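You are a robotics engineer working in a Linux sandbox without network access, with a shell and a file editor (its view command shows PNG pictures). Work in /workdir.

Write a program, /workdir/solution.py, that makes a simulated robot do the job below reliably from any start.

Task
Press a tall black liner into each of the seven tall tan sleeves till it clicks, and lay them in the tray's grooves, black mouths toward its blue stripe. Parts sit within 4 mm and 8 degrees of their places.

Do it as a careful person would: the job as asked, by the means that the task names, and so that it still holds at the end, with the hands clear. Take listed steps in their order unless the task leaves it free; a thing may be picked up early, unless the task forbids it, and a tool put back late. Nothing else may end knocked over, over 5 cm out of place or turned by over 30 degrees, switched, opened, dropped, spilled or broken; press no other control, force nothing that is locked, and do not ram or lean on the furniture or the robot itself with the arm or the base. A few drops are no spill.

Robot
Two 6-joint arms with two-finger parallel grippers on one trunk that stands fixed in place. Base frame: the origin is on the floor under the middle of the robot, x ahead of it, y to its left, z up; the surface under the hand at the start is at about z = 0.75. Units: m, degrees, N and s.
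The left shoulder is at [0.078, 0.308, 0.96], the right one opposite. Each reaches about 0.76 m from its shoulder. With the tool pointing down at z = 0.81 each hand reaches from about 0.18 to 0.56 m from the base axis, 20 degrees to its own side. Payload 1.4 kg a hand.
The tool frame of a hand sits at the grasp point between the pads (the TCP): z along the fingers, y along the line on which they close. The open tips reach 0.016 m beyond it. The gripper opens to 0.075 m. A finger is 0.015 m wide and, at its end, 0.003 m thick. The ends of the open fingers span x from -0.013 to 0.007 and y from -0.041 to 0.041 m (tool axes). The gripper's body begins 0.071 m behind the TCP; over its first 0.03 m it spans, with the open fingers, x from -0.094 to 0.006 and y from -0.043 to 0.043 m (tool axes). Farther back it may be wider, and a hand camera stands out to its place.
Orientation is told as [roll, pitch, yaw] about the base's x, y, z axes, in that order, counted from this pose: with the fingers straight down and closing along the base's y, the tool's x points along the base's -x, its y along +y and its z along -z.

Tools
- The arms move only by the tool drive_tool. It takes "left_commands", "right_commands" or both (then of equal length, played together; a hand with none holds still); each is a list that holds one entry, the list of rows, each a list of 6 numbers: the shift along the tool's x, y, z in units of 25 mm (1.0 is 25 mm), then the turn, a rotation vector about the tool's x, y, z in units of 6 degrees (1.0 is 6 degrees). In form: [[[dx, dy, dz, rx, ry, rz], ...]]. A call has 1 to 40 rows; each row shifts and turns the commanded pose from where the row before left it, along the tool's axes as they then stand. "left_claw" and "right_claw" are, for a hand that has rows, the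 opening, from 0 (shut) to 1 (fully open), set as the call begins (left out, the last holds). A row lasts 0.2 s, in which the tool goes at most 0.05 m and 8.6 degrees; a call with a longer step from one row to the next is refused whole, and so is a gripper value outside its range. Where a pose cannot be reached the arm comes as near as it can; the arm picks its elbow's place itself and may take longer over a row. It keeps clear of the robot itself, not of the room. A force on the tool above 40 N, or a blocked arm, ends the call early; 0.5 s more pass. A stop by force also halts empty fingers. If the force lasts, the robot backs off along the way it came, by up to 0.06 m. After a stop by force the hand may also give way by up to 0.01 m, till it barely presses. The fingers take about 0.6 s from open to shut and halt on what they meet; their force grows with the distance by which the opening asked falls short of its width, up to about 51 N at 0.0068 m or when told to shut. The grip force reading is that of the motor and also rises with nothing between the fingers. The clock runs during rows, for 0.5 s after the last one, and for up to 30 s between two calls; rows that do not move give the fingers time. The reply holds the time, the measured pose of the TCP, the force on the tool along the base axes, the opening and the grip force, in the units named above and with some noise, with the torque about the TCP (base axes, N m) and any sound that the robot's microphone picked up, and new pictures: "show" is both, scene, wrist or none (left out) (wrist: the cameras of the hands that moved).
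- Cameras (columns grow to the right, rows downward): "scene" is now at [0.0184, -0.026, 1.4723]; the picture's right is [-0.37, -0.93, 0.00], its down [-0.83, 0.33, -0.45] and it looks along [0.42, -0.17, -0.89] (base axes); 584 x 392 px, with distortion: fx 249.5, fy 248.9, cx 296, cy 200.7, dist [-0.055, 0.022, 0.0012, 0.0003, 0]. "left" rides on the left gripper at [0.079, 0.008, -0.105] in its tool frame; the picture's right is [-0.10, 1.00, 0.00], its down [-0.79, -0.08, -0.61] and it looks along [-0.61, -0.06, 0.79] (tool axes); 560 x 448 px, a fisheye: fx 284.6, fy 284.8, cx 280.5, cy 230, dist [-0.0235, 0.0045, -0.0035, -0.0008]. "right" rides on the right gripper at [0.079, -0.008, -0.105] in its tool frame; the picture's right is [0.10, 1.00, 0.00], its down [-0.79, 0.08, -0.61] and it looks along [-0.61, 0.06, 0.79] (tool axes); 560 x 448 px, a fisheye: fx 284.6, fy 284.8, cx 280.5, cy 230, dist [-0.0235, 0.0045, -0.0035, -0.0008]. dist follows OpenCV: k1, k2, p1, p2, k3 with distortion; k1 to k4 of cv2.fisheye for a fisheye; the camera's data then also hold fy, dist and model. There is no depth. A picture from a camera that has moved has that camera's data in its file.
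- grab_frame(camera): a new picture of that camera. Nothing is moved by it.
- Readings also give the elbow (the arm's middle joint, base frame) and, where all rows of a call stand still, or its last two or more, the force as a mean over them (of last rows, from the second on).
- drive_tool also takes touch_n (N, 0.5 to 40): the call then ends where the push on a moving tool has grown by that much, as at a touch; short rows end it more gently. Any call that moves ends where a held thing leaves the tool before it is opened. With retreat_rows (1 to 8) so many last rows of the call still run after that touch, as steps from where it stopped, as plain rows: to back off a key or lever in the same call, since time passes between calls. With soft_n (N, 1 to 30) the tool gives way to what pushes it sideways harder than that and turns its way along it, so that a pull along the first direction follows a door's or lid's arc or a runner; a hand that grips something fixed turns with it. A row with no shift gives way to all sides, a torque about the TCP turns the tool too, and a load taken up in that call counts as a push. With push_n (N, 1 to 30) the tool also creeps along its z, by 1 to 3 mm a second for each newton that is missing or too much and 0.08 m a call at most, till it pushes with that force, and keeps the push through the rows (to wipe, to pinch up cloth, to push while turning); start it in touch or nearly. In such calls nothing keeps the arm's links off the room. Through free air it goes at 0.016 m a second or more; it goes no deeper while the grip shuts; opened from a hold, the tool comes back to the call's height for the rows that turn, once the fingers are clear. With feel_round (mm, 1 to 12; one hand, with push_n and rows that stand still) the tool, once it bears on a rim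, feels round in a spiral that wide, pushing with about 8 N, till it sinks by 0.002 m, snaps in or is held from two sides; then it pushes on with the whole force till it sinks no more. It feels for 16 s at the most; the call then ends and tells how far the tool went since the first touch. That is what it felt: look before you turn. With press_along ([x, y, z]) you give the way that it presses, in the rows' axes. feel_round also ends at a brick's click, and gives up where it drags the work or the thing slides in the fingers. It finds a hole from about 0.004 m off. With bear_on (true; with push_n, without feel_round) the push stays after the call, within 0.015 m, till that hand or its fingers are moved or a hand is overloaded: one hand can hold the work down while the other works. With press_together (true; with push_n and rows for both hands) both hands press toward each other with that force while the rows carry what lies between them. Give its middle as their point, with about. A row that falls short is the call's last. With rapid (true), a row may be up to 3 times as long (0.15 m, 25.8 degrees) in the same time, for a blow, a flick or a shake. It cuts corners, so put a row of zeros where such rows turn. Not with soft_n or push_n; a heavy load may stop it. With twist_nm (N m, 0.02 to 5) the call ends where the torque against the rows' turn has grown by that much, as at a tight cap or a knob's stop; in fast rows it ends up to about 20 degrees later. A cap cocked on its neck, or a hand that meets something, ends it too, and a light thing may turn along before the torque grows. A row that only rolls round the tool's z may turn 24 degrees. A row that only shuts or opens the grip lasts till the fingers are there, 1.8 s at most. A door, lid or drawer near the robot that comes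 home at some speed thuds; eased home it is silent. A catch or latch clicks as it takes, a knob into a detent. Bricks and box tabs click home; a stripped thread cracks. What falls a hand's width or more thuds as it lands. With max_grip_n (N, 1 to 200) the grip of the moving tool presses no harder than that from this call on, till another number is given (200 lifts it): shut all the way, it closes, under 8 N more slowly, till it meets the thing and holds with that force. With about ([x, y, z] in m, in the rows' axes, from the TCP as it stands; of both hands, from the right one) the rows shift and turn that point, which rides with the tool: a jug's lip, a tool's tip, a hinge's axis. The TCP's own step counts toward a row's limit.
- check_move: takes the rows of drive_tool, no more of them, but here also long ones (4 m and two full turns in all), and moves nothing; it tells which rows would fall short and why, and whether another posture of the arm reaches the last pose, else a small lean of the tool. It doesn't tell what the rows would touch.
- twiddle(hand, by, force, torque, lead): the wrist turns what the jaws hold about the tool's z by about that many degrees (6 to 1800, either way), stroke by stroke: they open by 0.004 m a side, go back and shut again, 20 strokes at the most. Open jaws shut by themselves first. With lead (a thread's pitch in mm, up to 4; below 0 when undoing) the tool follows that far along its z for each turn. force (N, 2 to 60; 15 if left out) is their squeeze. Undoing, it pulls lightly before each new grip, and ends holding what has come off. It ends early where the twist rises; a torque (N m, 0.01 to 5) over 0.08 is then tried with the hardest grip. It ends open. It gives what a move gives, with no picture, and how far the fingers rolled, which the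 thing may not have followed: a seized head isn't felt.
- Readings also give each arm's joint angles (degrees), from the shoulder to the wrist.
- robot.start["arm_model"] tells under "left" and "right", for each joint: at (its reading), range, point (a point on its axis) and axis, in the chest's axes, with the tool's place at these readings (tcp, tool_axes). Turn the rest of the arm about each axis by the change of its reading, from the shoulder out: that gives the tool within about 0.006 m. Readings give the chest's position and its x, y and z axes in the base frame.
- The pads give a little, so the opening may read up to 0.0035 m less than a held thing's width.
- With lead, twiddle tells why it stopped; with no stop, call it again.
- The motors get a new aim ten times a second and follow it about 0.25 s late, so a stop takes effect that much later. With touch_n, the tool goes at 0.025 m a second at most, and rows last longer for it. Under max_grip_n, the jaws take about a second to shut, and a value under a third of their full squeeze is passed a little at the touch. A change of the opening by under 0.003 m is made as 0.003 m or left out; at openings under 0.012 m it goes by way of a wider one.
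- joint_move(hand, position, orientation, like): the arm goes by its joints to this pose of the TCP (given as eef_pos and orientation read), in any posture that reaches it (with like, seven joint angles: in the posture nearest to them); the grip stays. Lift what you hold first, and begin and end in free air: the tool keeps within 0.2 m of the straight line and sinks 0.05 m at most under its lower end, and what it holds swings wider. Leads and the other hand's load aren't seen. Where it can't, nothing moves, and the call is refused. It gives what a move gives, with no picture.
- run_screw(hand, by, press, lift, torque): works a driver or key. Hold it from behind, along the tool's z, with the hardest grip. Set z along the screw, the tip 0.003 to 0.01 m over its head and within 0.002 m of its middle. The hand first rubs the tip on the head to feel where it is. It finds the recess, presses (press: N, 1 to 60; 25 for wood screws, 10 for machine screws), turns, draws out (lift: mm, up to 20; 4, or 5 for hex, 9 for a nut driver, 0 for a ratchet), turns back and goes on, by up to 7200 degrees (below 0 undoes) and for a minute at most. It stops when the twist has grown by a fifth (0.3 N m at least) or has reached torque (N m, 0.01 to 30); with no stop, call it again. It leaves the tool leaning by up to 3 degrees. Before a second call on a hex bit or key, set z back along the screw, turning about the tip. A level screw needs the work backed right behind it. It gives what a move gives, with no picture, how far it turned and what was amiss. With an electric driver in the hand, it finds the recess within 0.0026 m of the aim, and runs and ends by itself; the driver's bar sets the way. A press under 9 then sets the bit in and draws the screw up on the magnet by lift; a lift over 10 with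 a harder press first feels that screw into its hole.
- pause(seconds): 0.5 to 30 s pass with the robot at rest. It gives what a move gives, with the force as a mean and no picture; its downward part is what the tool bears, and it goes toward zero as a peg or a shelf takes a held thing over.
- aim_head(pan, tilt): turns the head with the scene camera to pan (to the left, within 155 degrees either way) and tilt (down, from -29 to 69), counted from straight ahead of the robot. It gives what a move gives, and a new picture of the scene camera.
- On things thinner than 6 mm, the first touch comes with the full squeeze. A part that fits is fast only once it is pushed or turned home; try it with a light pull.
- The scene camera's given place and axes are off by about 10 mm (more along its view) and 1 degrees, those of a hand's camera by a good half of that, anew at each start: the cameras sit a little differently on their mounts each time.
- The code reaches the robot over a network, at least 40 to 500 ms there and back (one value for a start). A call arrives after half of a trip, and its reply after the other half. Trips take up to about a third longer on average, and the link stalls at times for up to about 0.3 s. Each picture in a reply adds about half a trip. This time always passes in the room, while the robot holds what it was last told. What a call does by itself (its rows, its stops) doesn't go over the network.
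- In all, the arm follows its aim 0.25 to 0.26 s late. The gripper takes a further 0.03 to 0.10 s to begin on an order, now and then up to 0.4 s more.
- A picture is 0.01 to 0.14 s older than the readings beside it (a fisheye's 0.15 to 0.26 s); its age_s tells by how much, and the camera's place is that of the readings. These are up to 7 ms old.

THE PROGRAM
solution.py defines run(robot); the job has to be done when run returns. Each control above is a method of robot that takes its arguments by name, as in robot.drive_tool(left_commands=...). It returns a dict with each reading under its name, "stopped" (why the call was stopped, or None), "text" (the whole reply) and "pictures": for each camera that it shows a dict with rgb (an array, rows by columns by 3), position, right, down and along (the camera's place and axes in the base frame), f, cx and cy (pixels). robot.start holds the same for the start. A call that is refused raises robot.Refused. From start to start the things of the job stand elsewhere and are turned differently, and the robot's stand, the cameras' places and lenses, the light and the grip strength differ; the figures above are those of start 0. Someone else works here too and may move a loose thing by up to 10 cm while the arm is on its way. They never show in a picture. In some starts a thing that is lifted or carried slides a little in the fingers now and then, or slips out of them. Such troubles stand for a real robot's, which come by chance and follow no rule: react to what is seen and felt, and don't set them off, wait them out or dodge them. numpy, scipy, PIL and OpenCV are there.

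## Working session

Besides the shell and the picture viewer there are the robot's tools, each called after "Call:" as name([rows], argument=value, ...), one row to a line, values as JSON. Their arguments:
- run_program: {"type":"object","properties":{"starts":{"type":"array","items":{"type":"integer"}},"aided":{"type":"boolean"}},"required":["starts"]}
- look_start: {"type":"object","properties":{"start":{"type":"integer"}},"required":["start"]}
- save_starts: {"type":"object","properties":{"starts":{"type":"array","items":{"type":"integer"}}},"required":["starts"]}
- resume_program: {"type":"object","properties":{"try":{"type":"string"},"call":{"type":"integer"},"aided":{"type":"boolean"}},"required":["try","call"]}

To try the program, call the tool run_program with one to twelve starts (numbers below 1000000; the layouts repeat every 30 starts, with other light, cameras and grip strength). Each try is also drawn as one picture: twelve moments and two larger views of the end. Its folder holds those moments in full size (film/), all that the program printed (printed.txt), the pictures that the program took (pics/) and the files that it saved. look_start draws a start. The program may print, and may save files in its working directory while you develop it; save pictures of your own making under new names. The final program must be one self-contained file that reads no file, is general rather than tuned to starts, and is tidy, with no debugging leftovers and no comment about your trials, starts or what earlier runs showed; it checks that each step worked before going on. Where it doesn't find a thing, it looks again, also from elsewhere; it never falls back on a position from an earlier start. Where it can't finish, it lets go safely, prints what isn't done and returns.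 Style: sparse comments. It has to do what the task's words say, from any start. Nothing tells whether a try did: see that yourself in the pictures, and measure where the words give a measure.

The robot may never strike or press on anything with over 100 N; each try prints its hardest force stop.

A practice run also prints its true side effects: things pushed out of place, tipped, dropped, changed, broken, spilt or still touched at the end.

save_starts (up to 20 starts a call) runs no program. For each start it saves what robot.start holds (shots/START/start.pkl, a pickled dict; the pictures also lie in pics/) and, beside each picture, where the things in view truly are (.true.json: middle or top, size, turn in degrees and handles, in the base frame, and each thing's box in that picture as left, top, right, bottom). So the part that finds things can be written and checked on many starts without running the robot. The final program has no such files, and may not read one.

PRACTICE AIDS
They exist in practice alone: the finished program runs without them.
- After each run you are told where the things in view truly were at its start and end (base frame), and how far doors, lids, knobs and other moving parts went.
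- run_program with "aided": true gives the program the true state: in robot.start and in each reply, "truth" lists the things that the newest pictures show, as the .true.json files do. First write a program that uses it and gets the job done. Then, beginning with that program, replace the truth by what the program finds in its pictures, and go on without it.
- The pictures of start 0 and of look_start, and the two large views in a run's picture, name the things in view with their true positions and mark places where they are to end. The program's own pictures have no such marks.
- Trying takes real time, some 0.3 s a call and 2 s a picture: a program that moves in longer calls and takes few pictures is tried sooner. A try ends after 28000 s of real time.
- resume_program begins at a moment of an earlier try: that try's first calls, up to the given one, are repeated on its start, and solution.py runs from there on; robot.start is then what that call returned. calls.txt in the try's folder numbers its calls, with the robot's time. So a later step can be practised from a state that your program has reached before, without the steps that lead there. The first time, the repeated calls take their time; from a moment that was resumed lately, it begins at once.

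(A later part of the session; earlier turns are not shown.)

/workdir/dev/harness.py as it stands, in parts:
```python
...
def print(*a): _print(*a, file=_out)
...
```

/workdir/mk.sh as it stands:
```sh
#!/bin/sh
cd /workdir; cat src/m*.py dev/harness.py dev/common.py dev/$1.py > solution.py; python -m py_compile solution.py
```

```bash
cd /workdir; cat src/m4_arm.py src/m5_look.py src/m6_hand.py
```

```text
# ---------------------------------------------------------------- moving an arm

JAW = 0.075
HOVER = 0.045
BACKLASH = np.array([0.17, 0.32, 0.17, 0.17, 0.35, 0.1]) * DEG


def finger_points():
    """Points on one finger's surface, y counted from its inner face."""
    rows = []
    for z in (16, 12, 8, 4, 0, -5, -10, -17, -24, -31, -40, -50, -62):
        back = np.interp(-z, [-16, 0, 30, 38, 45, 50], [-4, -19, -46, -62, -80, -96])
        thick = np.interp(-z, [-16, 0, 10, 20, 30, 55], [3, 5.7, 7.5, 11, 16, 25])
        rows += [(x, thick, z) for x in np.linspace(back, 7, int(np.ceil((7 - back) / 13)) + 1)] + [(back, 0, z), (7, 0, z)]
    return np.array(rows) / 1000


FINGER = finger_points()
HOUSING = np.vstack([np.c_[grid([-88, -58, -28, 2], [-37, -12, 12, 37], [-72, -84]), np.full(32, 9)],
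                     [[-83, y, -97, 15] for y in (-15, 15)], [[-44, 0, z, 34] for z in (-110, -138, -166)],
                     [[x, 0, -115, 12] for x in (5, 25, 45, 65)]]) / 1000


def rest_rows(count):
    return [[0.0] * 6] * count


class Arm(ArmModel):
    """held is the part between the fingers, in the tool's frame."""

    def __init__(self, robot, side, room):
        super().__init__(robot.start, side)
        self.robot, self.room, self.reply = robot, room, robot.start
        self.other, self.held, self.slack, self.lag = None, None, np.zeros(6), np.zeros(6)

    def joints(self):
        q, rest = self.readings(self.reply)
        return backward(forward(q) @ rest)[0]

    def opening(self):
        return self.reply[self.side + '_opening']

    def tool(self):
        q, rest = self.readings(self.reply)
        return self.true_pose(q + self.slack) @ rest

    def links(self, q):
        """Spheres round the arm above the hand."""
        elbow, pitch, wrist, _ = chain(q + self.bent(q, self.errors))
        ends = np.stack([0 * elbow, elbow, pitch, wrist[..., :3, 3]], -2)
        centres = np.array([np.interp(np.r_[0.4:2:0.17, 2, 2.5], range(4), w) for w in np.eye(4)]).T @ ends
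        return carried(self.shoulder @ twist(self.errors[:6]), centres), np.full(centres.shape[-2], 0.045)

    def hand(self, opening):
        """Spheres round the hand, in the tool's frame; the fingertips get the least margin."""
        fingers = np.vstack([on_finger(FINGER, opening, side) for side in (-1, 1)])
        lens = self.mount()[:3, 3] - 0.004 * self.mount()[:3, 2]
        return np.vstack([fingers, HOUSING[:, :3], lens]), np.r_[0.0016 - 0.04 * fingers[:, 2], HOUSING[:, 3], 0.021]

    def bulk(self):
        """A few large spheres round the whole arm as it stands."""
        centres, radii = self.links(self.joints())
        hand = np.array([[0, 0, -5, 45], [-15, 0, -55, 62], [-65, 0, -70, 60], [-44, 0, -125, 42], [-44, 0, -170, 42],
                         [30, 0, -115, 22], [60, 0, -115, 22], [86, 0, -114, 26]]) / 1000
        return np.vstack([centres, carried(self.tool(), hand[:, :3])]), np.r_[radii, hand[:, 3]]

    def pieces(self):
        """Convex sets of points that cover the arm as it stands."""
        ball = unit(grid(*[[-1, 0.01, 1]] * 3))
        housing = grid([-0.097, 0.011], [-0.046, 0.046], [-0.063, -0.095])
        centres, radii = self.bulk()
        far = norm(centres - self.tool()[:3, 3]) > 0.11
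        return ([carried(self.tool(), piece) for piece in [*finger_pieces(self.opening()), housing]]
                + [centre + radius * ball for centre, radius in zip(centres[far], radii[far])])

    def gaps(self, q, opening, skip=(), load=None, other=True):
        """For each posture, how far each sphere of the arm is from touching something."""
        points, radii = self.hand(opening)
        if load:
            points = np.vstack([points, load.at(np.linspace(-1, 1, 5)[:, None] * (load.shape.half - 0.008))])
            radii = np.r_[radii, np.full(5, 0.012)]
        hand, (links, thick) = carried(self.true_pose(q), points), self.links(q)
        spheres = np.concatenate([hand, links], -2)
        gaps = self.room.distance(spheres, skip)
        as_read = carried(self.shoulder @ forward(q), points)
        pedestal = outside(np.hypot(hand[..., 0] - 0.06, np.abs(hand[..., 1]) - 0.3) - 0.06, hand[..., 2] - 1.01)
        stand = outside(as_read[..., 0] - STAND_FRONT, as_read[..., 2] - STAND_TOP)
        gaps[..., :len(points)] = np.minimum(gaps[..., :len(points)], np.minimum(stand - 0.002, pedestal))
        if other:
            centres, sizes = self.other.bulk()
            coarse = spheres[..., ::3, :]
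            gaps[..., ::3] = np.minimum(gaps[..., ::3], np.min(norm(coarse[..., None, :] - centres) - sizes, -1) - 0.01)
        return gaps - np.r_[radii, thick]

    def strain(self, T):
        """Joint angles for tool poses, and a cost that grows toward the limits of the arm."""
        q, spare = self.joints_for(T)
        room = np.minimum(q - LOWEST, HIGHEST - q) - np.array([2, 2, 2, 2.5, 8, 3]) * DEG
        cost = 0.5 * np.exp(-np.maximum(room, 0) / (6 * DEG)).sum(-1) + np.exp(-np.maximum(spare, 0) / 0.012)
        return q, np.where((room.min(-1) > 0) & (spare > 0.005), cost, np.inf)

    def appraise(self, T, opening, skip=(), rise=HOVER):
        """What it costs to take up these tool poses from above; infinite where that can't be done."""
        q, cost = self.strain(T)
        cost = (cost + self.strain(shifted(T, rise * UP))[1]) / 2
        corners = carried(T, np.array([[-0.096, 0, -0.05], [0.086, 0, -0.114], [-0.044, 0, -0.166]]))
        ok = np.isfinite(cost) & (corners[..., 2].min(-1) > TABLE + 0.005)
        gaps = self.gaps(q[ok], opening, skip, other=False)
        crowding = np.exp(-np.maximum(gaps, 0) / 0.003).sum(-1)
        cost[ok] += np.where(gaps.min(-1, initial=1) > 0, 0.3 * np.log1p(crowding) + 0.3 * crowding.clip(0, 50) ** 0.5, np.inf)
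        return np.where(ok, cost, np.inf)

    def call(self, rows, claw=None, **options):
        if claw is not None:
            options[self.side + '_claw'] = float(np.clip(claw / JAW, 0, 1))
        self.reply = self.other.reply = self.robot.drive_tool(**{self.side + '_commands': [rows]}, **options)
        return self.reply

    def follow(self, way, pace=1.0, rest=0, **options):
        """Runs through joint angles, easing in and out. Gives the reason if it was stopped."""
        way = np.vstack([self.joints(), way])
        fine = np.linspace(0, len(way) - 1, 16 * len(way))
        dense = np.stack([np.interp(fine, range(len(way)), w) for w in way.T], 1)
        steps = inverse(forward(dense[:-1])) @ forward(dense[1:])
        effort = np.r_[0, np.cumsum(np.maximum(norm(steps[:, :3, 3]) / 0.04, norm(rotvec(steps[:, :3, :3])) / (7.5 * DEG)))]
        count = int(np.ceil(1.6 * effort[-1] / pace + 1e-6))
        marks = effort[-1] * (1 - np.cos(np.pi * np.arange(1, count + 1) / count)) / 2
        aims = np.stack([np.interp(np.r_[0, marks], effort, d) for d in dense.T], 1)
        lags = [self.lag]
        for step in np.diff(aims, axis=0):
            lags.append(np.clip(lags[-1] + step, -BACKLASH, BACKLASH))
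        poses, self.lag = forward(aims + lags), lags[-1]
        steps = inverse(poses[:-1]) @ poses[1:]
        rows = np.c_[steps[:, :3, 3] / 0.025, rotvec(steps[:, :3, :3]) / (6 * DEG)].tolist() + rest_rows(rest)
        show = options.pop('show', None)
        for k in range(0, len(rows), 40):
            last = {'show': show} if show and k + 40 >= len(rows) else {}
            if self.call(rows[k:k + 40], **options, **last)['stopped']:
                return self.reply['stopped']

    def line(self, T, pace=0.5, **options):
        poses = between(self.tool(), T, np.linspace(0, 1, 6)[1:])
        return self.follow(self.joints_for(poses)[0] - self.slack, pace, **options)

    def off(self, T, point=np.zeros(3)):
        """How far a point on the tool is from where the pose would put it."""
        return (carried(T, point[None]) - carried(self.tool(), point[None]))[0]

    def settle(self, T, tolerance, pace=0.5, tries=4, **options):
        for _ in range(tries):
            stopped = self.line(T, pace, rest=1, **options)
            if stopped or norm(self.off(T)) < tolerance:
                return stopped

    def route(self, goal, opening, rng):
        """Joint angles that lead to the goal clear of everything."""
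        start = self.joints()

        def raised(q, rise):
            return np.clip(self.joints_for(shifted(self.true_pose(q), rise * UP))[0], LOWEST + 0.02, HIGHEST - 0.02)

        def judge(way):
            way = np.array([start, *way, goal])
            length = norm(np.diff(way, axis=0) * [0.45, 0.4, 0.3, 0.2, 0.15, 0.08])
            marks, covered = np.linspace(0, length.sum(), int(length.sum() / 0.012) + 3), np.r_[0, np.cumsum(length)]
            gap = self.gaps(np.stack([np.interp(marks, covered, w) for w in way.T], 1), opening, load=self.held).min(-1)
            wanted = np.minimum(0.02, np.minimum(gap[0] + 0.25 * marks, gap[-1] + 0.25 * marks[::-1]))
            if gap.min() < min(0.002, gap[0] - 0.001, gap[-1] - 0.001):
                return np.inf, 1
            lack = np.maximum(wanted - gap - 0.002, 0).max()
            return length.sum() + 60 * lack, lack

        ways = [[]] + [[raised(start, a), raised(goal, b)] for a, b in ((0.03, 0.03), (0.06, 0.06), (0.11, 0.11))]
        best = np.inf, None
        for k in range(60):
            if k < len(ways):
                way = ways[k]
            else:
                middle = (start + goal) / 2 + rng.normal([0, -0.3, 0, 0, 0, 0], 0.25)
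                way = [raised(start, rng.uniform(0.01, 0.1)), np.clip(middle, LOWEST + 0.1, HIGHEST - 0.1),
                       raised(goal, rng.uniform(0.01, 0.1))]
            cost, lack = judge(way)
            if cost < best[0]:
                best = cost, way
            if lack < 0.001 or (k > 15 and best[1] is not None):
                break
        if best[1] is None:
            raise Trouble(f'no clear way for the {self.side} arm')
        return [*best[1], goal]


# ---------------------------------------------------------------- looking around

BENCH = np.c_[grid(np.arange(0.2, 0.7, 0.06), np.arange(-0.54, 0.37, 0.06)), np.full(144, TABLE)]


class Team:
    """Both arms, the room and the ways to keep the picture of it true."""

    def __init__(self, robot):
        self.rng = np.random.default_rng(0)
        self.room = Room()
        self.right, self.left = self.arms = [Arm(robot, side, self.room) for side in ('right', 'left')]
        self.right.other, self.left.other = self.left, self.right
        self.calibration = Calibration(self.arms, self.room)

    def move(self, arm, q, claw=None, pace=1.0, look=False):
        arm.slack = np.zeros(6)
        way = arm.route(q, max(arm.opening(), claw or 0), self.rng)
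        stopped = arm.follow(way, pace, claw=claw, **({'rest': 2, 'show': 'wrist'} if look else {}))
        if stopped:
            raise Trouble(f'the {arm.side} arm was stopped on its way: {stopped}')

    def park(self, arm):
        q = np.array([25 * arm.sign, -12, 8, 78, 0, 0]) * DEG
        if norm(arm.joints() - q) > 0.15:
            self.move(arm, q)

    def travel(self, arm, q, **options):
        self.park(arm.other)
        self.move(arm, q, **options)

    def picture(self, arm):
        if arm.side not in arm.reply['pictures']:
            arm.call(rest_rows(2), show='wrist')
        loads = [a.held.moved(a.tool()).hull(0.0015) for a in self.arms if a.held]
        view = View(arm, arm.reply, arm.other.pieces(), loads)
        arm.reply = dict(arm.reply, pictures={})
        return view

    def look(self, arm):
        """Takes a picture and corrects the arm's and the fixtures' places by it."""
        view, calibration = self.picture(arm), self.calibration
        for fixture in calibration.known():
            slots = calibration.slots(fixture)
            calibration.covariance[slots, slots] += fixture.loose * np.array([0.0003, 0.0003, 0.001]) ** 2
        view.amiss = [f for f in calibration.locate(view) if not calibration.find(f, view)]
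        calibration.solve([view], keep=True)
        arm.slack = view.slack
        return view

    def in_sight(self, arm, q, points):
        """How well the camera shows each point from each posture, from 0 to 1."""
        tool = arm.true_pose(q)
        eye = carried(tool, arm.mount()[None, :3, 3])
        x, y, z = np.moveaxis(carried(inverse(tool), points) - arm.mount()[:3, 3], -1, 0)
        far = norm(points - eye)
        inside = (x < 0.1 * z) & (x > -0.55 * z) & (np.abs(y) < 0.68 * far)
        return inside * np.clip(((eye - points)[..., 2] / far - 0.45) * 4, 0, 1) * np.minimum(0.3 / far, 1)

    def vantage(self, arm, points, weights, curiosity=0):
        """A posture, clear of everything, from which the camera shows the weighted points."""
        low, high = np.array([[-70, -25, -55, -10, -50, -105], [35, 65, 45, 83, 50, 105]]) * DEG
        q = self.rng.uniform(low, high, (12000, 6)) * [arm.sign, 1, 1, 1, 1, 1]
        tool = arm.true_pose(q)
        q = q[(tool[:, 2, 2] < -0.55) & (tool[:, 2, 3] > TABLE + 0.11) & (tool[:, 2, 3] < TABLE + 0.33)]
        gain = self.in_sight(arm, q, points) @ weights / np.sum(weights)
        gain -= 0.03 * norm((q - arm.joints()) * [1.5, 1, 1, 0.7, 0.7, 0.5])
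        if curiosity:
            corners = [carried(f.frame(), grid(*np.outer(f.half, [-1, 1]), [0])) for f in self.calibration.known()]
            held = self.in_sight(arm, q, np.vstack(corners)).clip(0, 0.5).mean(-1) * 2
            q, gain = q[held > 0.5], (gain + 0.3 * held)[held > 0.5]
            doubt = self.calibration.doubt(arm, q)
            gain += curiosity * (np.log(doubt) - 2 * np.log(np.maximum(doubt, 0.012)))
        for some in np.array_split(q[np.argsort(-gain)][:600], 12):
            clear = arm.gaps(some, JAW, load=arm.held, other=False).min(-1, initial=1) > 0.035
            if clear.any():
                return some[clear][0]
        raise Trouble(f'no place for the {arm.side} arm to look from')

    def lookouts(self, arm, point, near, far, count=3000):
        """Postures from which the camera shows a point, their costs, and the directions from it to the camera."""
        tilt = self.rng.normal(0, 22 * DEG, (count, 3)) * [1, 1, 0]
        R = rot(tilt) @ about(UP, self.rng.uniform(-np.pi, np.pi, count)) @ DOWNWARD
        back = -turned(R, unit(self.rng.uniform([-0.5, -0.15, 1], [-0.05, 0.15, 1], (count, 3))))
        eye = point + self.rng.uniform(near, far, (count, 1)) * back
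        q, cost = arm.strain(pose(R, eye - turned(R, arm.mount()[:3, 3])))
        ok = np.isfinite(cost)
        return q[ok], cost[ok] + 0.1 * norm(q[ok] - arm.joints()), back[ok]

    def clearest(self, arm, q, cost, margin, other=False):
        """The cheapest of these postures that is clear of everything."""
        for some in np.array_split(q[np.argsort(cost)][:600], 20):
            clear = arm.gaps(some, JAW, load=arm.held, other=other).min(-1, initial=1) > margin
            if clear.any():
                return some[clear][0]
        raise Trouble(f'no place for the {arm.side} arm to look from')

    def watch(self, arm, point):
        """Brings the other hand's camera to where it sees the point across this hand's line of sight."""
        q, cost, back = self.lookouts(arm.other, point, 0.24, 0.36)
        tool = arm.tool()
        across = np.abs(back @ tool[:3, 1])
        cost = cost + 3 * np.abs(across - 0.65) + 4 * np.abs(back[:, 2] - 0.6) + 2 * np.maximum(-back @ tool[:3, 2] - 0.3, 0)
        self.move(arm.other, self.clearest(arm.other, q, cost, 0.02, True), claw=JAW, look=True)

    def calibrate(self):
        """Learns the arms' errors from a round of pictures, and gives these."""
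        calibration, views, seen = self.calibration, [], np.zeros(len(BENCH))
        for arm in self.arms:
            error = inverse(arm.nominal_mount) @ calibration.find_fingers(View(arm, arm.reply))
            arm.errors[12:18] = np.r_[error[:3, 3], rotvec(error[:3, :3])]
        for arm in self.arms:
            count = 0
            for _ in range(20):
                lacking = [f for f in self.room.fixtures if f.where is None]
                if count >= 8 and not lacking:
                    break
                weights = 0.35 ** seen
                if lacking:
                    weights = (weights + 0.3) * (np.abs(BENCH[:, 1] + 0.08) < 0.3) * (BENCH[:, 0] < 0.57)
                q = self.vantage(arm, BENCH, weights, 0 if lacking else 0.25)
                self.travel(arm, q, claw=JAW if count < 2 else 0.055, look=True)
                view = self.picture(arm)
                seen += self.in_sight(arm, q, BENCH)
                if count < 3:
                    calibration.find_fingers(view)
                calibration.locate(view, views)
                for fixture in lacking:
                    if view.marks or not calibration.known() and fixture.loose:
                        calibration.find(fixture, view, views, (1,) if view.marks else (0.88, 1, 1.12))
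                if view.marks:
                    views.append(view)
                    count += 1
            else:
                raise Trouble('the tray, the rack and the nest could not be made out')
        for view in views:
            calibration.mark(view, 3, list(view.marks))
        calibration.solve(views, keep=True)
        calibration.pin()
        return views


# ---------------------------------------------------------------- picking and placing

SQUEEZE = 25
IN_HAND = np.array([0.003, 0.0003, 0.003, 0.02, 0.1, 0.02])


def grip(slant, flip, along, depth=0.0065):
    """The tool's pose in a part's frame. slant is 0 from the mouth and 90 from the side; with flip 1 the camera
    is on the mouth's side; the fingertips lie at along and reach depth beyond the axis."""
    z = -np.array([np.sin(slant * DEG), 0, np.cos(slant * DEG)])
    R = np.stack([np.cross(flip * EY, z), flip * EY, z], 1)
    tips = FINGER_END[::2] @ R.T
    return pose(R, [-depth - tips[:, 0].min(), 0, along - tips[:, 2].mean()])


def grip_of(held):
    y = unit(EY - held.axis[1] * held.axis)
    y = y if np.cross(y, held.axis)[2] < 0 else -y
    return inverse(pose(np.stack([np.cross(y, held.axis), y, held.axis], 1), held.centre))


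def stances(part, grips):
    """Tool poses for each grip and each turn about the part's axis."""
    turns = np.arange(0, 360, 10) if abs(part.axis[2]) > 0.7 else np.array([0, -6, 6, -12, 12])
    return frame_of(part.axis, part.centre) @ pose(about(UP, turns * DEG)) @ grips[..., None, :, :]


def nearest_stance(part, grip_pose, T):
    """The tool pose for this grip whose turn about the part's axis is most like T's."""
    frame = frame_of(part.axis, part.centre)
    M = (inverse(frame) @ T @ inverse(grip_pose))[:2, :2]
    return frame @ pose(about(UP, np.arctan2(M[1, 0] - M[0, 1], M[0, 0] + M[1, 1]))) @ grip_pose


class Hands(Team):
    def see_held(self, arm, view):
        """Fits the held part in the picture; gives the share of its outline that was found."""
        part = arm.held.moved(view.tool)
        in_view, share = part.fit([view], self.room.hider(), IN_HAND, view.tool[:3, :3], (0.003, 0.002, 0.001))
        arm.held = part.moved(inverse(view.tool))
        return in_view, share

    def pick(self, arm, part, grip_pose, T, opening):
        self.travel(arm, arm.joints_for(shifted(T, HOVER * UP))[0], claw=0.06, look=True)
        view = self.look(arm)
        before = part.centre
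        print('pre', part.fit([view], self.room.hider(part), RESTING), (part.centre - before) * 1e3, view.slack / DEG, len(view.marks))
        T = nearest_stance(part, grip_pose, T)
        arm.line(shifted(T, 0.02 * UP), claw=opening)
        print('at', arm.off(T) * 1e3)
        arm.line(shifted(T, 0.005 * UP), pace=0.3)
        print('at', arm.off(T) * 1e3)
        arm.settle(T, 0.001, pace=0.3)
        print('at', arm.off(T) * 1e3, arm.reply[arm.side + '_ft_force'])
        arm.call(rest_rows(2), claw=0, max_grip_n=SQUEEZE)
        print('closed', arm.opening(), arm.reply[arm.side + '_gripper_force'], arm.off(T) * 1e3)
        held = part.moved(inverse(arm.tool()))
        print('held', held.centre * 1e3, held.axis)
        arm.held = Part(part.shape, held.centre * [1, 0, 1], held.axis * [1, 0, 1], True)
        self.room.parts.remove(part)
        arm.line(shifted(T, HOVER * UP), rest=2, show='wrist')
        view = self.look(arm)
        print('in hand', self.see_held(arm, view), arm.held.centre * 1e3, arm.held.axis, arm.opening())
```

```bash
cd /workdir; cat dev/harness.py dev/common.py dev/x9.py dev/x1.py dev/x6.py dev/x8.py dev/lib.py dev/sub.py dev/crop.py
```

```text
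# ---- dev only
import pickle, time, traceback, os
np.set_printoptions(suppress=True, precision=2, linewidth=200)


class Logged:
    def __init__(self, robot, first=0):
        self.r, self.start, self.Refused, self.n = robot, robot.start, robot.Refused, first
        self.log = [('start', {}, self.strip(robot.start))]
        self.truth = robot.start.get('truth')

    def strip(self, rep):
        return dict(rep, pictures={c: {k: v for k, v in p.items() if k != 'rgb'} for c, p in (rep.get('pictures') or {}).items()})

    def __getattr__(self, name):
        def call(**k):
            self.n += 1
            rep = getattr(self.r, name)(**k)
            self.log.append((name, k, self.strip(rep)))
            if rep.get('pictures') and 'truth' in rep: self.truth = rep['truth']
            return rep
        return call

    def save(self):
        pickle.dump(self.log, open('log.pkl', 'wb'))


def dump(team):
    P = lambda p: p and (p.shape.name, {k: v for k, v in vars(p).items() if k != 'shape'})
    C, room = team.calibration, team.room
    return dict(arms=[(a.errors, a.nominal_mount, a.slack, P(a.held), a.shoulder) for a in team.arms], C=(C.mean, C.covariance, C.latest),
                where=[f.where for f in [*room.fixtures, room.dish]], parts=[P(p) for p in room.parts], mat=room.mat, clutter=room.clutter,
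                rng=team.rng.bit_generator.state)


def restore(team, d):
    def P(x):
        if not x: return None
        p = Part(globals()[x[0].upper()], x[1]['centre'], x[1]['axis']); vars(p).update(x[1]); return p
    for a, (e, m, s, h, sh) in zip(team.arms, d['arms']): a.errors, a.nominal_mount, a.slack, a.held, a.shoulder = e, m, s, P(h), sh
    C, room = team.calibration, team.room
    C.mean, C.covariance, C.latest = d['C']
    for f, w in zip([*room.fixtures, room.dish], d['where']): f.where = w
    room.parts, room.mat, room.clutter = [P(p) for p in d['parts']], d['mat'], d['clutter']
    team.rng.bit_generator.state = d['rng']


def checkpoint(team, L):
    pickle.dump(dump(team), open(f'state{L.n}.pkl', 'wb'))
    print('checkpoint', L.n, 'clock', team.right.reply['clock'])


_out = open('out.txt', 'w', buffering=1)
_print = print
def print(*a): _print(*a, file=_out)
def report_error(): _out.write(traceback.format_exc()); _print(traceback.format_exc()[-400:])
def fmt(x): return np.round(x, 2)


def resumed(robot, run, call, start=0):
    L = Logged(robot, call)
    L.start = pickle.load(open(f'/workdir/shots/{start}/start.pkl', 'rb'))
    team = Hands(L); restore(team, pickle.load(open(f'/workdir/runs/{run}/state{call}.pkl', 'rb')))
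    for a in team.arms: a.reply = dict(robot.start, pictures={})
    return L, team


def choose(team, arm, part, target, grips, gap=0.012, skip2=()):
    opening = 2 * part.shape.waist + gap
    A, B = stances(part, grips), stances(target, grips)
    a, b = arm.appraise(A, opening, (part,)), arm.appraise(B, opening - 0.004, skip2 + (part,))
    total = a.min(1) + b.min(1)
    print('plan', fmt(a.min(1)), fmt(b.min(1)))
    g = np.argmin(total)
    return grips[g], A[g, a[g].argmin()], opening, total[g]


def to_target(team, arm, target, skip=(), hover=HOVER):
    B = stances(target, grip_of(arm.held))
    b = arm.appraise(B, arm.opening() + 0.008, skip)
    print('place cost', b.min())
    assert np.isfinite(b.min())
    T = B[b.argmin()]
    team.travel(arm, arm.joints_for(shifted(T, hover * UP))[0], pace=0.7, look=True)
    return T


def tell(L, team, what, at=(0.43, -0.09), r=0.03):
    for t in L.truth:
        if norm(np.array(t['centre'][:2]) - at) < r: print('   truth', what, t['name'], t['centre'], 'tilt', t['tilt'], 'yaw', t['yaw'], t['foot_top_z'])


def overlay(view, parts, fixtures, name, centre, half=70, k=4):
    img = cv2.resize(view.rgb.clip(0, 255).astype(np.uint8), None, fx=k, fy=k, interpolation=cv2.INTER_CUBIC)
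    img = (255 * (img / 255.) ** 0.75).astype(np.uint8)
    img[cv2.resize(view.unmasked, None, fx=k, fy=k) < 0.5, 2] //= 2
    def dots(p, c):
        for u in view.pixels(p): cv2.circle(img, tuple(np.round((u + 0.5) * k - 0.5).astype(int).tolist()), 2, c, -1)
    for p in parts:
        o = p.shape.outline(p.centre, p.axis, view.T[:3, 3]); dots(o[0][o[3]], (0, 255, 0))
    for f in fixtures: dots(carried(f.frame(), f.points), (255, 0, 0))
    u, v = (view.pixels(centre[None])[0] * k).astype(int)
    img = cv2.copyMakeBorder(img, *[half * k] * 4, 0)[v:v + 2 * half * k, u:u + 2 * half * k]
    cv2.imwrite(name + '.png', img[::-1, ::-1, ::-1])


def stereo(team, arm, name=None):
    a = team.look(arm); b = team.look(arm.other); a.place()
    part = arm.held.moved(a.tool)
    r = part.fit([a, b], team.room.hider(), np.array([.005, .005, .005, .1, .1, .1]), reaches=(0.004, 0.002, 0.001))
    held = part.moved(inverse(a.tool))
    print('stereo', fmt(r), 'held', held.centre * 1e3, held.axis * 100, 'was', arm.held.centre * 1e3, arm.held.axis * 100, 'tip', (part.at(-part.shape.half) - team.room.nest.frame()[:3, 3]) * 1e3)
    arm.held = held
    if name:
        for v in (a, b): overlay(v, [part], team.room.fixtures, f'{name}_{v.arm.side}', part.at(-0.02))
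    return a, b


STIFFNESS = np.array([80, 80, 80, 40, 10, 10])
def extra(r): return [l for l in r['text'].split('\n') if not l.startswith(('left', 'right', 'chest', 'head', 'clock'))]

def run(robot):
    L, team = resumed(robot, '020_start0', 131)
    try:
        room, arm = team.room, team.right
        sleeve = room.parts[-1]
        top = room.nest.frame()[:3, 3] + 0.052 * UP
        G = pose(DOWNWARD) @ pose(p=[-0.0015, 0, -0.016])
        B = pose(p=top) @ pose(about(UP, np.arange(0, 360, 10) * DEG)) @ G
        b = arm.appraise(B, 0.014, (sleeve,)); T = B[b.argmin()]; print(fmt(b))
        team.move(arm, arm.joints_for(shifted(T, 0.02 * UP))[0], claw=0.014, look=True)
        team.look(arm)
        for z in (0.012, 0.006, 0.003, 0.0):
            arm.line(shifted(T, z * UP), pace=0.2); print(arm.off(T) * 1e3, arm.reply['right_ft_force'])
        team.look(arm); team.look(arm.other); tell(L, team, 'touch')
        checkpoint(team, L)
        q = arm.joints(); print(q / DEG)
        tips = lambda q: carried(forward(q), np.array([[0.0015, 0, 0.016]]))[..., 0, :]
        J = (tips(q + 1e-6 * np.eye(6)) - tips(q)) / 1e-6
        dq = J @ (-UP) / STIFFNESS
        print('per N', dq / DEG, dq @ J * 1e3)
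        for k in range(9):
            poses = forward(q + dq * np.linspace(4 * k, 4 * k + 4, 4)[:, None]); steps = inverse(poses[:-1]) @ poses[1:]
            r = arm.call(np.c_[steps[:, :3, 3] / 0.025, rotvec(steps[:, :3, :3]) / (6 * DEG)].tolist())
            print(4 * k + 4, arm.off(T) * 1e3, r['right_ft_force'], r['right_moment'], (arm.joints() - q) / DEG, extra(r))
            if r['stopped'] or 'click' in r['text']: break
        team.look(arm); team.look(arm.other); tell(L, team, 'pressed')
        poses = forward(q + dq * np.linspace(4 * k + 4, 0, 8)[:, None]); steps = inverse(poses[:-1]) @ poses[1:]
        r = arm.call(np.c_[steps[:, :3, 3] / 0.025, rotvec(steps[:, :3, :3]) / (6 * DEG)].tolist())
        print(arm.off(T) * 1e3, r['right_ft_force'])
        arm.line(shifted(T, 0.04 * UP), rest=2, show='wrist', claw=0.04)
        team.look(arm); team.look(arm.other); tell(L, team, 'after')
        checkpoint(team, L)
    except Exception:
        report_error()
    L.save()


def run(robot):
    L = Logged(robot)
    try:
        team = Team(L); C = team.calibration
        views = team.calibrate()
        for v in views:
            print(v.arm.side, (v.joints / DEG).round(), {C.fixtures.index(f): np.round(r, 2).tolist() for f, r in C.mark(v, 2, C.known()).items()}, v.slack / DEG)
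        for a in team.arms: print(a.errors * np.r_[[1e3] * 3, [1 / DEG] * 9, [1e3] * 3, [1 / DEG] * 7])
        room = team.room
        room.find_dish(views); room.seek(views); room.chart(views)
        print([f.where * [1e3, 1e3, 1 / DEG] for f in [*room.fixtures, room.dish]])
        for p in room.parts: print('  ', p.shape.name, p.centre * 1e3, p.axis, round(p.sureness, 2))
        checkpoint(team, L)
    except Exception:
        traceback.print_exc()
    L.save()
    print('.' * 1600)


def run(robot):
    L, team = resumed(robot, '010_start0', 19)
    try:
        room, arm = team.room, team.left
        team.calibration.pin()
        for p in room.parts:
            if p.axis[2] < -.9: p.axis = -p.axis
        part = min((p for p in room.parts if p.shape is SLEEVE), key=lambda p: norm(p.centre[:2] - [.43, 0.01]))
        target = Part(SLEEVE, np.r_[room.nest.where[:2], SEAT + 0.029], UP)
        grips = np.array([grip(a, f, 0.008) for a in (30,) for f in (-1, 1)])
        g, T, opening, cost = choose(team, arm, part, target, grips)
        team.pick(arm, part, g, T, opening)
        T = to_target(team, arm, target, hover=0.025)
        view = team.look(arm)
        top = room.nest.frame()[:3, 3]
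        def goal(d, axis=UP):
            part = arm.held.moved(arm.tool())
            R = rot(np.cross(part.axis, axis))
            return pose(R, top + d - R @ part.at(-part.shape.half)) @ arm.tool()
        def tip():
            return (arm.held.moved(arm.tool()).at(-arm.held.shape.half) - top) * 1e3
        u = -unit(arm.tool()[:3, 2] * [1, 1, 0])
        axis = unit(UP + 0.22 * u)
        arm.line(goal(- 0.004 * u + 0.012 * UP, axis), pace=0.3)
        A = goal(- 0.004 * u + 0.005 * UP, axis); arm.line(A, pace=0.3); print(tip())
        B, C_, D = goal(- 0.004 * u - 0.004 * UP, axis), goal(0.006 * u - 0.007 * UP, axis), goal(0.002 * u - 0.012 * UP)
        for P, Q in ((A, B), (B, C_), (C_, D)):
            arm.line(arm.tool() @ inverse(P) @ Q, pace=0.15); print('  ', tip(), arm.reply['left_ft_force'])
        arm.call(rest_rows(1), claw=0.034); arm.held = None
        arm.line(shifted(arm.tool(), 0.06 * UP), rest=2, show='wrist')
        sleeve = Part(SLEEVE, top + 0.019 * UP, UP)
        views = [team.look(arm)]; tell(L, team, 'released')
        print(sleeve.fit(views, room.hider(), RESTING), (sleeve.centre - top) * 1e3, sleeve.axis)
        room.parts.append(sleeve)
        team.park(arm)
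        checkpoint(team, L)
        arm = team.right
        target = Part(LINER, sleeve.at(0.029 + 0.005), UP)
        for p in room.parts:
            if p.shape is LINER: p.axis = unit(unit(p.axis * [1, 1, 0]) + 0.036 * UP); p.centre[2] = TABLE + 0.0105
        grips = np.array([grip(a, 1, 0.009) for a in (55,)])
        plans = [(choose(team, arm, p, target, grips, skip2=(sleeve,)), p) for p in room.parts if p.shape is LINER]
        (g, T, opening, cost), part = min(plans, key=lambda x: x[0][3])
        print(part.centre, part.axis)
        team.pick(arm, part, g, T, opening)
        T = to_target(team, arm, target, skip=(sleeve,), hover=0.04)
        team.watch(arm, sleeve.at(0.03))
        stereo(team, arm, 'h')
        checkpoint(team, L)
    except Exception:
        report_error()
    L.save()


def run(robot):
    L, team = resumed(robot, '018_start0', 48)
    try:
        room, arm = team.room, team.right
        sleeve = room.parts[-1]
        top = room.nest.frame()[:3, 3] + 0.048 * UP
        def goal(d, axis=UP):
            part = arm.held.moved(arm.tool())
            R = rot(np.cross(part.axis, axis))
            return pose(R, top + d - R @ part.at(-part.shape.half)) @ arm.tool()
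        u = -unit(arm.tool()[:3, 2] * [1, 1, 0]); v = np.cross(UP, u)
        def tip():
            return np.array([u, v, UP]) @ (arm.held.moved(arm.tool()).at(-arm.held.shape.half) - top) * 1e3
        def up():
            arm.line(shifted(arm.tool(), 0.030 * UP), pace=0.3)
        w = -u
        for du, dv in [(0, 0), (3, 0), (-3, 0), (0, 3), (0, -3), (2.5, 2.5), (-2.5, -2.5), (2.5, -2.5), (-2.5, 2.5), (0, 0)]:
            up()
            d = (du * u + dv * v) / 1e3
            print('--- tilt', du, dv)
            axis = unit(UP + 0.27 * w)
            arm.line(goal(d - 0.004 * w + 0.013 * UP, axis), pace=0.3)
            A = goal(d - 0.004 * w + 0.006 * UP, axis); arm.line(A, pace=0.3); print(tip())
            B, C_, D, E = goal(d - 0.004 * w - 0.004 * UP, axis), goal(d + 0.005 * w - 0.007 * UP, axis), goal(d + 0.002 * w - 0.011 * UP), goal(d - 0.018 * UP)
            for P, Q in ((A, B), (B, C_), (C_, D), (D, E)):
                arm.line(arm.tool() @ inverse(P) @ Q, pace=0.15); print('  ', tip(), arm.reply['right_ft_force'])
            team.look(arm.other); tell(L, team, '')
        checkpoint(team, L)
        arm.call(rest_rows(2), claw=0.03); arm.held = None
        team.look(arm.other); tell(L, team, 'released')
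        arm.line(shifted(arm.tool(), 0.05 * UP), rest=2, show='wrist')
        team.look(arm); tell(L, team, 'released')
        checkpoint(team, L)
    except Exception:
        report_error()
    L.save()
import sys,pickle,glob,time,json
src=''.join(open(f).read() for f in sorted(glob.glob('/workdir/src/m*.py')))
open('/tmp/joined.py','w').write(src)
exec(compile(src,'/tmp/joined.py','exec'))
np.set_printoptions(suppress=True,precision=2,linewidth=200)
from sheet import sheet
def truth(s):
    th=[]
    for c in ['scene','right','left']:
        for t in json.load(open(f'/workdir/shots/{s}/pics/000_{c}.true.json'))['things']:
            if not any(u['name']==t['name'] and u['centre']==t['centre'] for u in th): th.append(t)
    return th
_h=open('/workdir/dev/harness.py').read()
exec(_h[:_h.index("_out = open")]); exec(open('/workdir/dev/common.py').read())
fmt=lambda x: np.round(x,2)
class Dummy:
    def __init__(s,start): s.start=start; s.Refused=RuntimeError
def load_team(state,start=0,reply=None,cls=None):
    team=(cls or Hands)(Dummy(pickle.load(open(f'/workdir/shots/{start}/start.pkl','rb')))); restore(team,pickle.load(open(f'/workdir/runs/{state}','rb')))
    if reply:
        for a in team.arms: a.reply=reply
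    return team
def log_of(run): return pickle.load(open(glob.glob(f'/workdir/runs/{run}*/log.pkl')[0],'rb'))
def full_log(run):
    """the log with the pictures put back"""
    d=glob.glob(f'/workdir/runs/{run}*')[0]; log=log_of(run)
    metas=[(f,json.load(open(f))) for f in sorted(glob.glob(d+'/pics/*.json')) if 'true' not in f]
    for n,k,r in log[1:]:
        for c,p in r['pictures'].items():
            for f,m in metas:
                if f.endswith(c+'.json') and np.allclose(m['position'],p['position'],atol=1e-6) and abs(m.get('age_s',0)-p.get('age_s',0))<1e-6:
                    p['rgb']=cv2.imread(f[:-4]+'png')[...,::-1].copy()
    return log
def show(view,parts=(),fixtures=(),k=2):
    img=cv2.resize(view.rgb.clip(0,255).astype(np.uint8),None,fx=k,fy=k,interpolation=cv2.INTER_CUBIC)
    img[cv2.resize(view.free,None,fx=k,fy=k)<.5,2]//=2
    def dots(p,c):
        for u in view.pixels(p): cv2.circle(img,tuple(np.round((u+.5)*k-.5).astype(int).tolist()),max(1,k//2),c,-1)
    for p in parts:
        o=p.shape.outline(p.centre,p.axis,view.T[:3,3]); dots(o[0][o[3]],(0,255,0))
    for f in fixtures:
        if f.where is not None: dots(carried(f.frame(),f.points),(255,0,0))
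    return img[::-1,::-1]
def sub(f,a,b):
    f='/workdir/src/'+f if '/' not in f else f
    s=open(f).read(); assert s.count(a)==1,(f,a,s.count(a)); open(f,'w').write(s.replace(a,b))
def cut(f,a,b,new):
    f='/workdir/src/'+f if '/' not in f else f
    s=open(f).read(); i=s.index(a); j=s.index(b,i) if b else len(s); open(f,'w').write(s[:i]+new+s[j:])
import sys,glob,cv2,numpy as np
from sheet import sheet
# usage: crop.py run "n1 n2" x y w h scale cols gain
run=sys.argv[1]; ns=sys.argv[2].split(); x,y,w,h=map(int,sys.argv[3:7]); sc=float(sys.argv[7]); cols=int(sys.argv[8]); g=float(sys.argv[9]) if len(sys.argv)>9 else 1
ims=[];lab=[]
for n in ns:
    for f in sorted(glob.glob(f'/workdir/runs/{run}*/pics/{int(n):03d}_[lr]*.png')):
        im=cv2.imread(f)[::-1,::-1,::-1][y:y+h,x:x+w]; ims.append(np.clip(255*(im/255.)**(1/g),0,255).astype(np.uint8)); lab.append(f.split('/')[-1][:-4])
sheet(ims,'a',cols,sc,lab)
```

```bash
cd /workdir; sed -i 's/team.move(arm, arm.joints_for(shifted(T, 0.02 \* UP))/team.travel(arm, arm.joints_for(shifted(T, 0.02 * UP))/; s/team.look(arm); team.look(arm.other); tell/team.look(arm); tell/g' dev/x9.py; ./mk.sh x9
```

```text
(no output)
```

Call:
resume_program(try="020_start0", call=131, aided=true)

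```text
start 0: the program ran to its end; ended at 364 s after 20 calls; force stops 0; side effects: none; picture: runs/022_start0/film.png
truly, at the start (base frame, m): striped grooved tray middle [0.238, -0.129, 0.756], turned -91.0 degrees; tall tan sleeve middle [0.503, 0.184, 0.783], turned -89.0 degrees; tall tan sleeve middle [0.507, 0.13, 0.783], turned -89.0 degrees; tall tan sleeve middle [0.503, 0.076, 0.783], turned -89.0 degrees; tall tan sleeve middle [0.507, 0.022, 0.783], turned -89.0 degrees; tall tan sleeve middle [0.429, 0.022, 0.783], turned -89.0 degrees; tall tan sleeve middle [0.431, 0.165, 0.766], turned -80.0 degrees; tall tan sleeve middle [0.432, 0.101, 0.766], turned -95.0 degrees; tall black liner middle [0.491, -0.065, 0.76], turned -79.0 degrees; tall black liner middle [0.34, -0.117, 0.761], turned -140.0 degrees; tall black liner middle [0.523, -0.35, 0.76], turned -53.0 degrees; tall black liner middle [0.59, -0.346, 0.761], turned -127.0 degrees; tall black liner middle [0.333, -0.219, 0.761], turned -95.0 degrees; tall black liner middle [0.522, -0.139, 0.761], turned -167.0 degrees; tall black liner middle [0.395, -0.449, 0.761], turned -4.0 degrees; liner rack middle [0.44, -0.275, 0.758], turned -90.0 degrees
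truly, at the end (base frame, m): striped grooved tray middle [0.238, -0.129, 0.756], turned -91.0 degrees; tall tan sleeve middle [0.503, 0.184, 0.783], turned -89.0 degrees; tall tan sleeve middle [0.507, 0.13, 0.783], turned -89.0 degrees; tall tan sleeve middle [0.503, 0.076, 0.783], turned -89.0 degrees; tall tan sleeve middle [0.507, 0.022, 0.783], turned -89.0 degrees; tall tan sleeve middle [0.429, -0.09, 0.787], turned -90.0 degrees; tall tan sleeve middle [0.431, 0.165, 0.766], turned -80.0 degrees; tall tan sleeve middle [0.432, 0.101, 0.766], turned -95.0 degrees; tall black liner middle [0.491, -0.065, 0.76], turned -79.0 degrees; tall black liner middle [0.34, -0.117, 0.761], turned -140.0 degrees; tall black liner middle [0.523, -0.35, 0.76], turned -53.0 degrees; tall black liner middle [0.59, -0.346, 0.761], turned -127.0 degrees; tall black liner middle [0.333, -0.219, 0.761], turned -95.0 degrees; tall black liner middle [0.522, -0.139, 0.761], turned -167.0 degrees; tall black liner middle [0.429, -0.09, 0.792], turned 103.0 degrees; liner rack middle [0.44, -0.275, 0.758], turned -90.0 degrees
```

```bash
cd /workdir; d=$(ls -d runs/* | tail -1); echo $d; cat $d/out.txt; ls $d $d/pics
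```

```text
runs/022_start0
[0.04 0.04 0.05 0.05 0.04 0.04 0.03 0.03 0.02 0.02 0.01 0.01 0.01 0.02 0.1   inf  inf  inf  inf  inf  inf  inf  inf  inf  inf  inf  inf 0.37 0.07 0.02 0.01 0.01 0.01 0.02 0.02 0.03]
[  0.57  -0.11 -10.06] [-4.7, -2.5, 0.7]
[-0.99  0.36 -7.64] [-0.8, 0.4, 0.8]
[ 0.25 -0.86 -2.03] [0.1, -0.5, 1.2]
[-0.21  0.64 -1.24] [-0.7, -0.5, 1.0]
   truth touch tall tan sleeve [0.429, -0.09, 0.787] tilt 0 yaw -89.0 [0.758, 0.816]
   truth touch tall black liner [0.43, -0.09, 0.793] tilt 0 yaw 103.0 [0.765, 0.82]
checkpoint 139 clock 344.7
[23.81 39.62 -5.84 55.11 -0.06 82.89]
per N [ 0.    0.29  0.17 -0.   -0.26 -0.01] [-1.24 -1.44 -2.95]
4 [-0.31  1.57 -0.7 ] [-4.1, -1.0, 4.5] [0.0, -0.08, -0.02] [-0.04  0.25 -0.23  0.27 -0.13 -0.14] []
8 [-0.69  1.97  0.1 ] [0.5, 1.2, 9.6] [-0.04, 0.05, -0.03] [-0.07  0.34 -0.21  0.14 -0.23 -0.17] []
12 [0.02 2.27 1.48] [-0.6, 0.5, 12.1] [-0.1, -0.02, -0.01] [-0.06  0.47 -0.09  0.1  -0.26 -0.16] ['heard: snap']
16 [-0.48  2.58  1.97] [3.3, 2.1, 15.1] [-0.07, 0.1, 0.0] [-0.11  0.74 -0.45  0.38 -0.28 -0.12] []
20 [0.42 2.19 2.97] [-0.6, 0.1, 19.6] [-0.02, 0.01, -0.01] [-0.02  0.7  -0.13  0.1  -0.28 -0.12] []
24 [2.24 3.17 4.74] [0.8, -0.6, 24.2] [0.0, 0.02, -0.04] [-0.02  0.76  0.2   0.11 -0.33 -0.12] []
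28 [2.44 3.47 5.52] [0.7, 0.9, 26.3] [0.04, -0.03, -0.02] [-0.    0.91  0.12  0.22 -0.46  0.  ] []
32 [4.17 4.27 9.87] [-2.0, 0.4, 28.3] [-0.03, 0.01, 0.03] [-0.02  1.43  0.32  0.12 -0.43 -0.01] []
36 [ 3.95  4.38 10.66] [-3.0, -0.2, 32.6] [0.23, -0.22, -0.03] [-0.03  1.79 -0.12  0.49 -0.47 -0.01] []
   truth pressed tall tan sleeve [0.429, -0.09, 0.787] tilt 0 yaw -90.0 [0.758, 0.816]
   truth pressed tall black liner [0.429, -0.09, 0.791] tilt 0 yaw 103.0 [0.764, 0.819]
[-1.19 -0.32 -1.85] [-6.0, -1.6, 0.5]
   truth after tall tan sleeve [0.429, -0.09, 0.787] tilt 0 yaw -90.0 [0.758, 0.816]
   truth after tall black liner [0.429, -0.09, 0.792] tilt 0 yaw 103.0 [0.764, 0.819]
checkpoint 151 clock 363.6
runs/022_start0:
calls.txt
film
film.png
log.pkl
out.txt
pics
printed.txt
solution.py
state139.pkl
state151.pkl

runs/022_start0/pics:
166_right.json
166_right.png
170_right.json
170_right.png
175_right.json
175_right.png
186_right.json
186_right.png
188_right.json
188_right.png
```

```bash
cd /workdir/dev; python crop.py 022 "166 170 175 186 188" 200 130 160 160 3 3 1.6; cat sheet.py; python - <<'E'
import pickle
log=pickle.load(open('/workdir/runs/022_start0/log.pkl','rb'))
for n,k,r in log:
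    if 'snap' in r['text']:
        print(r['text']); print({k:v for k,v in r.items() if k not in('text','truth')})
for t in log[-1][2]['truth']: print(t)
E
```

```text
import pickle,sys,numpy as np,cv2
def pics(run):
    log=pickle.load(open(f'/workdir/runs/{run}/log.pkl','rb'))
    out=[]
    for i,(n,k,r) in enumerate(log):
        for c,p in (r.get('pictures') or {}).items(): out.append((i,c,p))
    return out
def sheet(ims,name,cols=3,scale=1.0,labels=None):
    ims=[cv2.resize(np.ascontiguousarray(i),None,fx=scale,fy=scale,interpolation=cv2.INTER_CUBIC if scale>1 else cv2.INTER_AREA) for i in ims]
    h=max(i.shape[0] for i in ims); w=max(i.shape[1] for i in ims)
    rows=(len(ims)+cols-1)//cols
    W=np.zeros((rows*h,cols*w,3),np.uint8)
    for k,i in enumerate(ims):
        if i.ndim==2: i=np.dstack([i]*3)
        i=i.copy()
        if labels: cv2.putText(i,str(labels[k]),(4,16),0,0.55,(255,255,0),2)
        W[k//cols*h:k//cols*h+i.shape[0],k%cols*w:k%cols*w+i.shape[1]]=i
    cv2.imwrite(f'/workdir/view/{name}.png',W[...,::-1])
clock: 349.1
left_eef_pos: [0.2658, 0.3959, 1.0512]
left_orientation: [-0.2, -15.7, 25.1]
left_ft_force: [1.2, 0.5, 0.3]
left_moment: [0.01, -0.01, -0.01]
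left_opening: 0.0745
left_gripper_force: 0.1
left_joint angles: [-25.2, -12.3, 0.0, 98.4, 78.2, 89.8, 0.0]
left_elbow: [0.0271, 0.2848, 1.2179]
right_eef_pos: [0.4306, -0.0904, 0.8334]
right_orientation: [0.6, -0.4, -59.0]
right_ft_force: [-0.6, 0.5, 12.1]
right_moment: [-0.1, -0.02, -0.01]
right_opening: 0.0154
right_gripper_force: 0.0
right_joint angles: [23.7, 40.1, 0.0, 84.0, 55.2, 90.3, 82.7]
right_elbow: [0.2341, -0.2238, 1.162]
right joints allow a turn about the tool's z of: [30.0, -210.0]
chest position: [-0.0001, 0.0, 0.96]
chest axes: [[1.0, 0.0, 0.0002], [0.0, 1.0, 0.0], [-0.0002, 0.0, 1.0]]
head pan, tilt: [-22.0, 63.4]
heard: snap
{'stopped': None, 'clock': 349.1, 'left_eef_pos': [0.2658, 0.3959, 1.0512], 'left_orientation': [-0.2, -15.7, 25.1], 'left_ft_force': [1.2, 0.5, 0.3], 'left_moment': [0.01, -0.01, -0.01], 'left_opening': 0.0745, 'left_gripper_force': 0.1, 'left_joint angles': [-25.2, -12.3, 0.0, 98.4, 78.2, 89.8, 0.0], 'left_elbow': [0.0271, 0.2848, 1.2179], 'right_eef_pos': [0.4306, -0.0904, 0.8334], 'right_orientation': [0.6, -0.4, -59.0], 'right_ft_force': [-0.6, 0.5, 12.1], 'right_moment': [-0.1, -0.02, -0.01], 'right_opening': 0.0154, 'right_gripper_force': 0.0, 'right_joint angles': [23.7, 40.1, 0.0, 84.0, 55.2, 90.3, 82.7], 'right_elbow': [0.2341, -0.2238, 1.162], "right joints allow a turn about the tool's z of": [30.0, -210.0], 'chest position': [-0.0001, 0.0, 0.96], 'chest axes': [[1.0, 0.0, 0.0002], [0.0, 1.0, 0.0], [-0.0002, 0.0, 1.0]], 'head pan, tilt': [-22.0, 63.4], 'heard': 'snap', 'pictures': {}}
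{'name': 'striped grooved tray', 'centre': [0.238, -0.129, 0.756], 'size': [0.33, 0.1, 0.012], 'yaw': -91.0, 'tilt': 0, 'foot_top_z': [0.75, 0.762]}
{'name': 'tall tan sleeve', 'centre': [0.503, 0.184, 0.783], 'size': [0.023, 0.023, 0.058], 'yaw': -89.0, 'tilt': 0, 'foot_top_z': [0.754, 0.812]}
{'name': 'tall tan sleeve', 'centre': [0.507, 0.13, 0.783], 'size': [0.023, 0.023, 0.058], 'yaw': -89.0, 'tilt': 0, 'foot_top_z': [0.754, 0.812]}
{'name': 'tall tan sleeve', 'centre': [0.503, 0.076, 0.783], 'size': [0.023, 0.023, 0.058], 'yaw': -89.0, 'tilt': 0, 'foot_top_z': [0.754, 0.812]}
{'name': 'tall tan sleeve', 'centre': [0.507, 0.022, 0.783], 'size': [0.023, 0.023, 0.058], 'yaw': -89.0, 'tilt': 0, 'foot_top_z': [0.754, 0.812]}
{'name': 'tall tan sleeve', 'centre': [0.429, -0.09, 0.787], 'size': [0.023, 0.023, 0.058], 'yaw': -90.0, 'tilt': 0, 'foot_top_z': [0.758, 0.816]}
{'name': 'tall tan sleeve', 'centre': [0.431, 0.165, 0.766], 'size': [0.023, 0.023, 0.058], 'yaw': -80.0, 'tilt': 90, 'foot_top_z': [0.754, 0.778]}
{'name': 'tall tan sleeve', 'centre': [0.432, 0.101, 0.766], 'size': [0.023, 0.023, 0.058], 'yaw': -95.0, 'tilt': 90, 'foot_top_z': [0.754, 0.778]}
{'name': 'tall black liner', 'centre': [0.491, -0.065, 0.76], 'size': [0.023, 0.023, 0.055], 'yaw': -79.0, 'tilt': 88, 'foot_top_z': [0.745, 0.775]}
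{'name': 'tall black liner', 'centre': [0.34, -0.117, 0.761], 'size': [0.023, 0.023, 0.055], 'yaw': -140.0, 'tilt': 88, 'foot_top_z': [0.748, 0.773]}
{'name': 'tall black liner', 'centre': [0.523, -0.35, 0.76], 'size': [0.023, 0.023, 0.055], 'yaw': -53.0, 'tilt': 88, 'foot_top_z': [0.745, 0.775]}
{'name': 'tall black liner', 'centre': [0.59, -0.346, 0.761], 'size': [0.023, 0.023, 0.055], 'yaw': -127.0, 'tilt': 88, 'foot_top_z': [0.748, 0.773]}
{'name': 'tall black liner', 'centre': [0.333, -0.219, 0.761], 'size': [0.023, 0.023, 0.055], 'yaw': -95.0, 'tilt': 88, 'foot_top_z': [0.748, 0.773]}
{'name': 'tall black liner', 'centre': [0.522, -0.139, 0.761], 'size': [0.023, 0.023, 0.055], 'yaw': -167.0, 'tilt': 88, 'foot_top_z': [0.748, 0.773]}
{'name': 'tall black liner', 'centre': [0.429, -0.09, 0.792], 'size': [0.023, 0.023, 0.055], 'yaw': 103.0, 'tilt': 0, 'foot_top_z': [0.764, 0.819]}
{'name': 'liner rack', 'centre': [0.44, -0.275, 0.758], 'size': [0.208, 0.104, 0.016], 'yaw': -90.0, 'tilt': 0, 'foot_top_z': [0.75, 0.766]}
```

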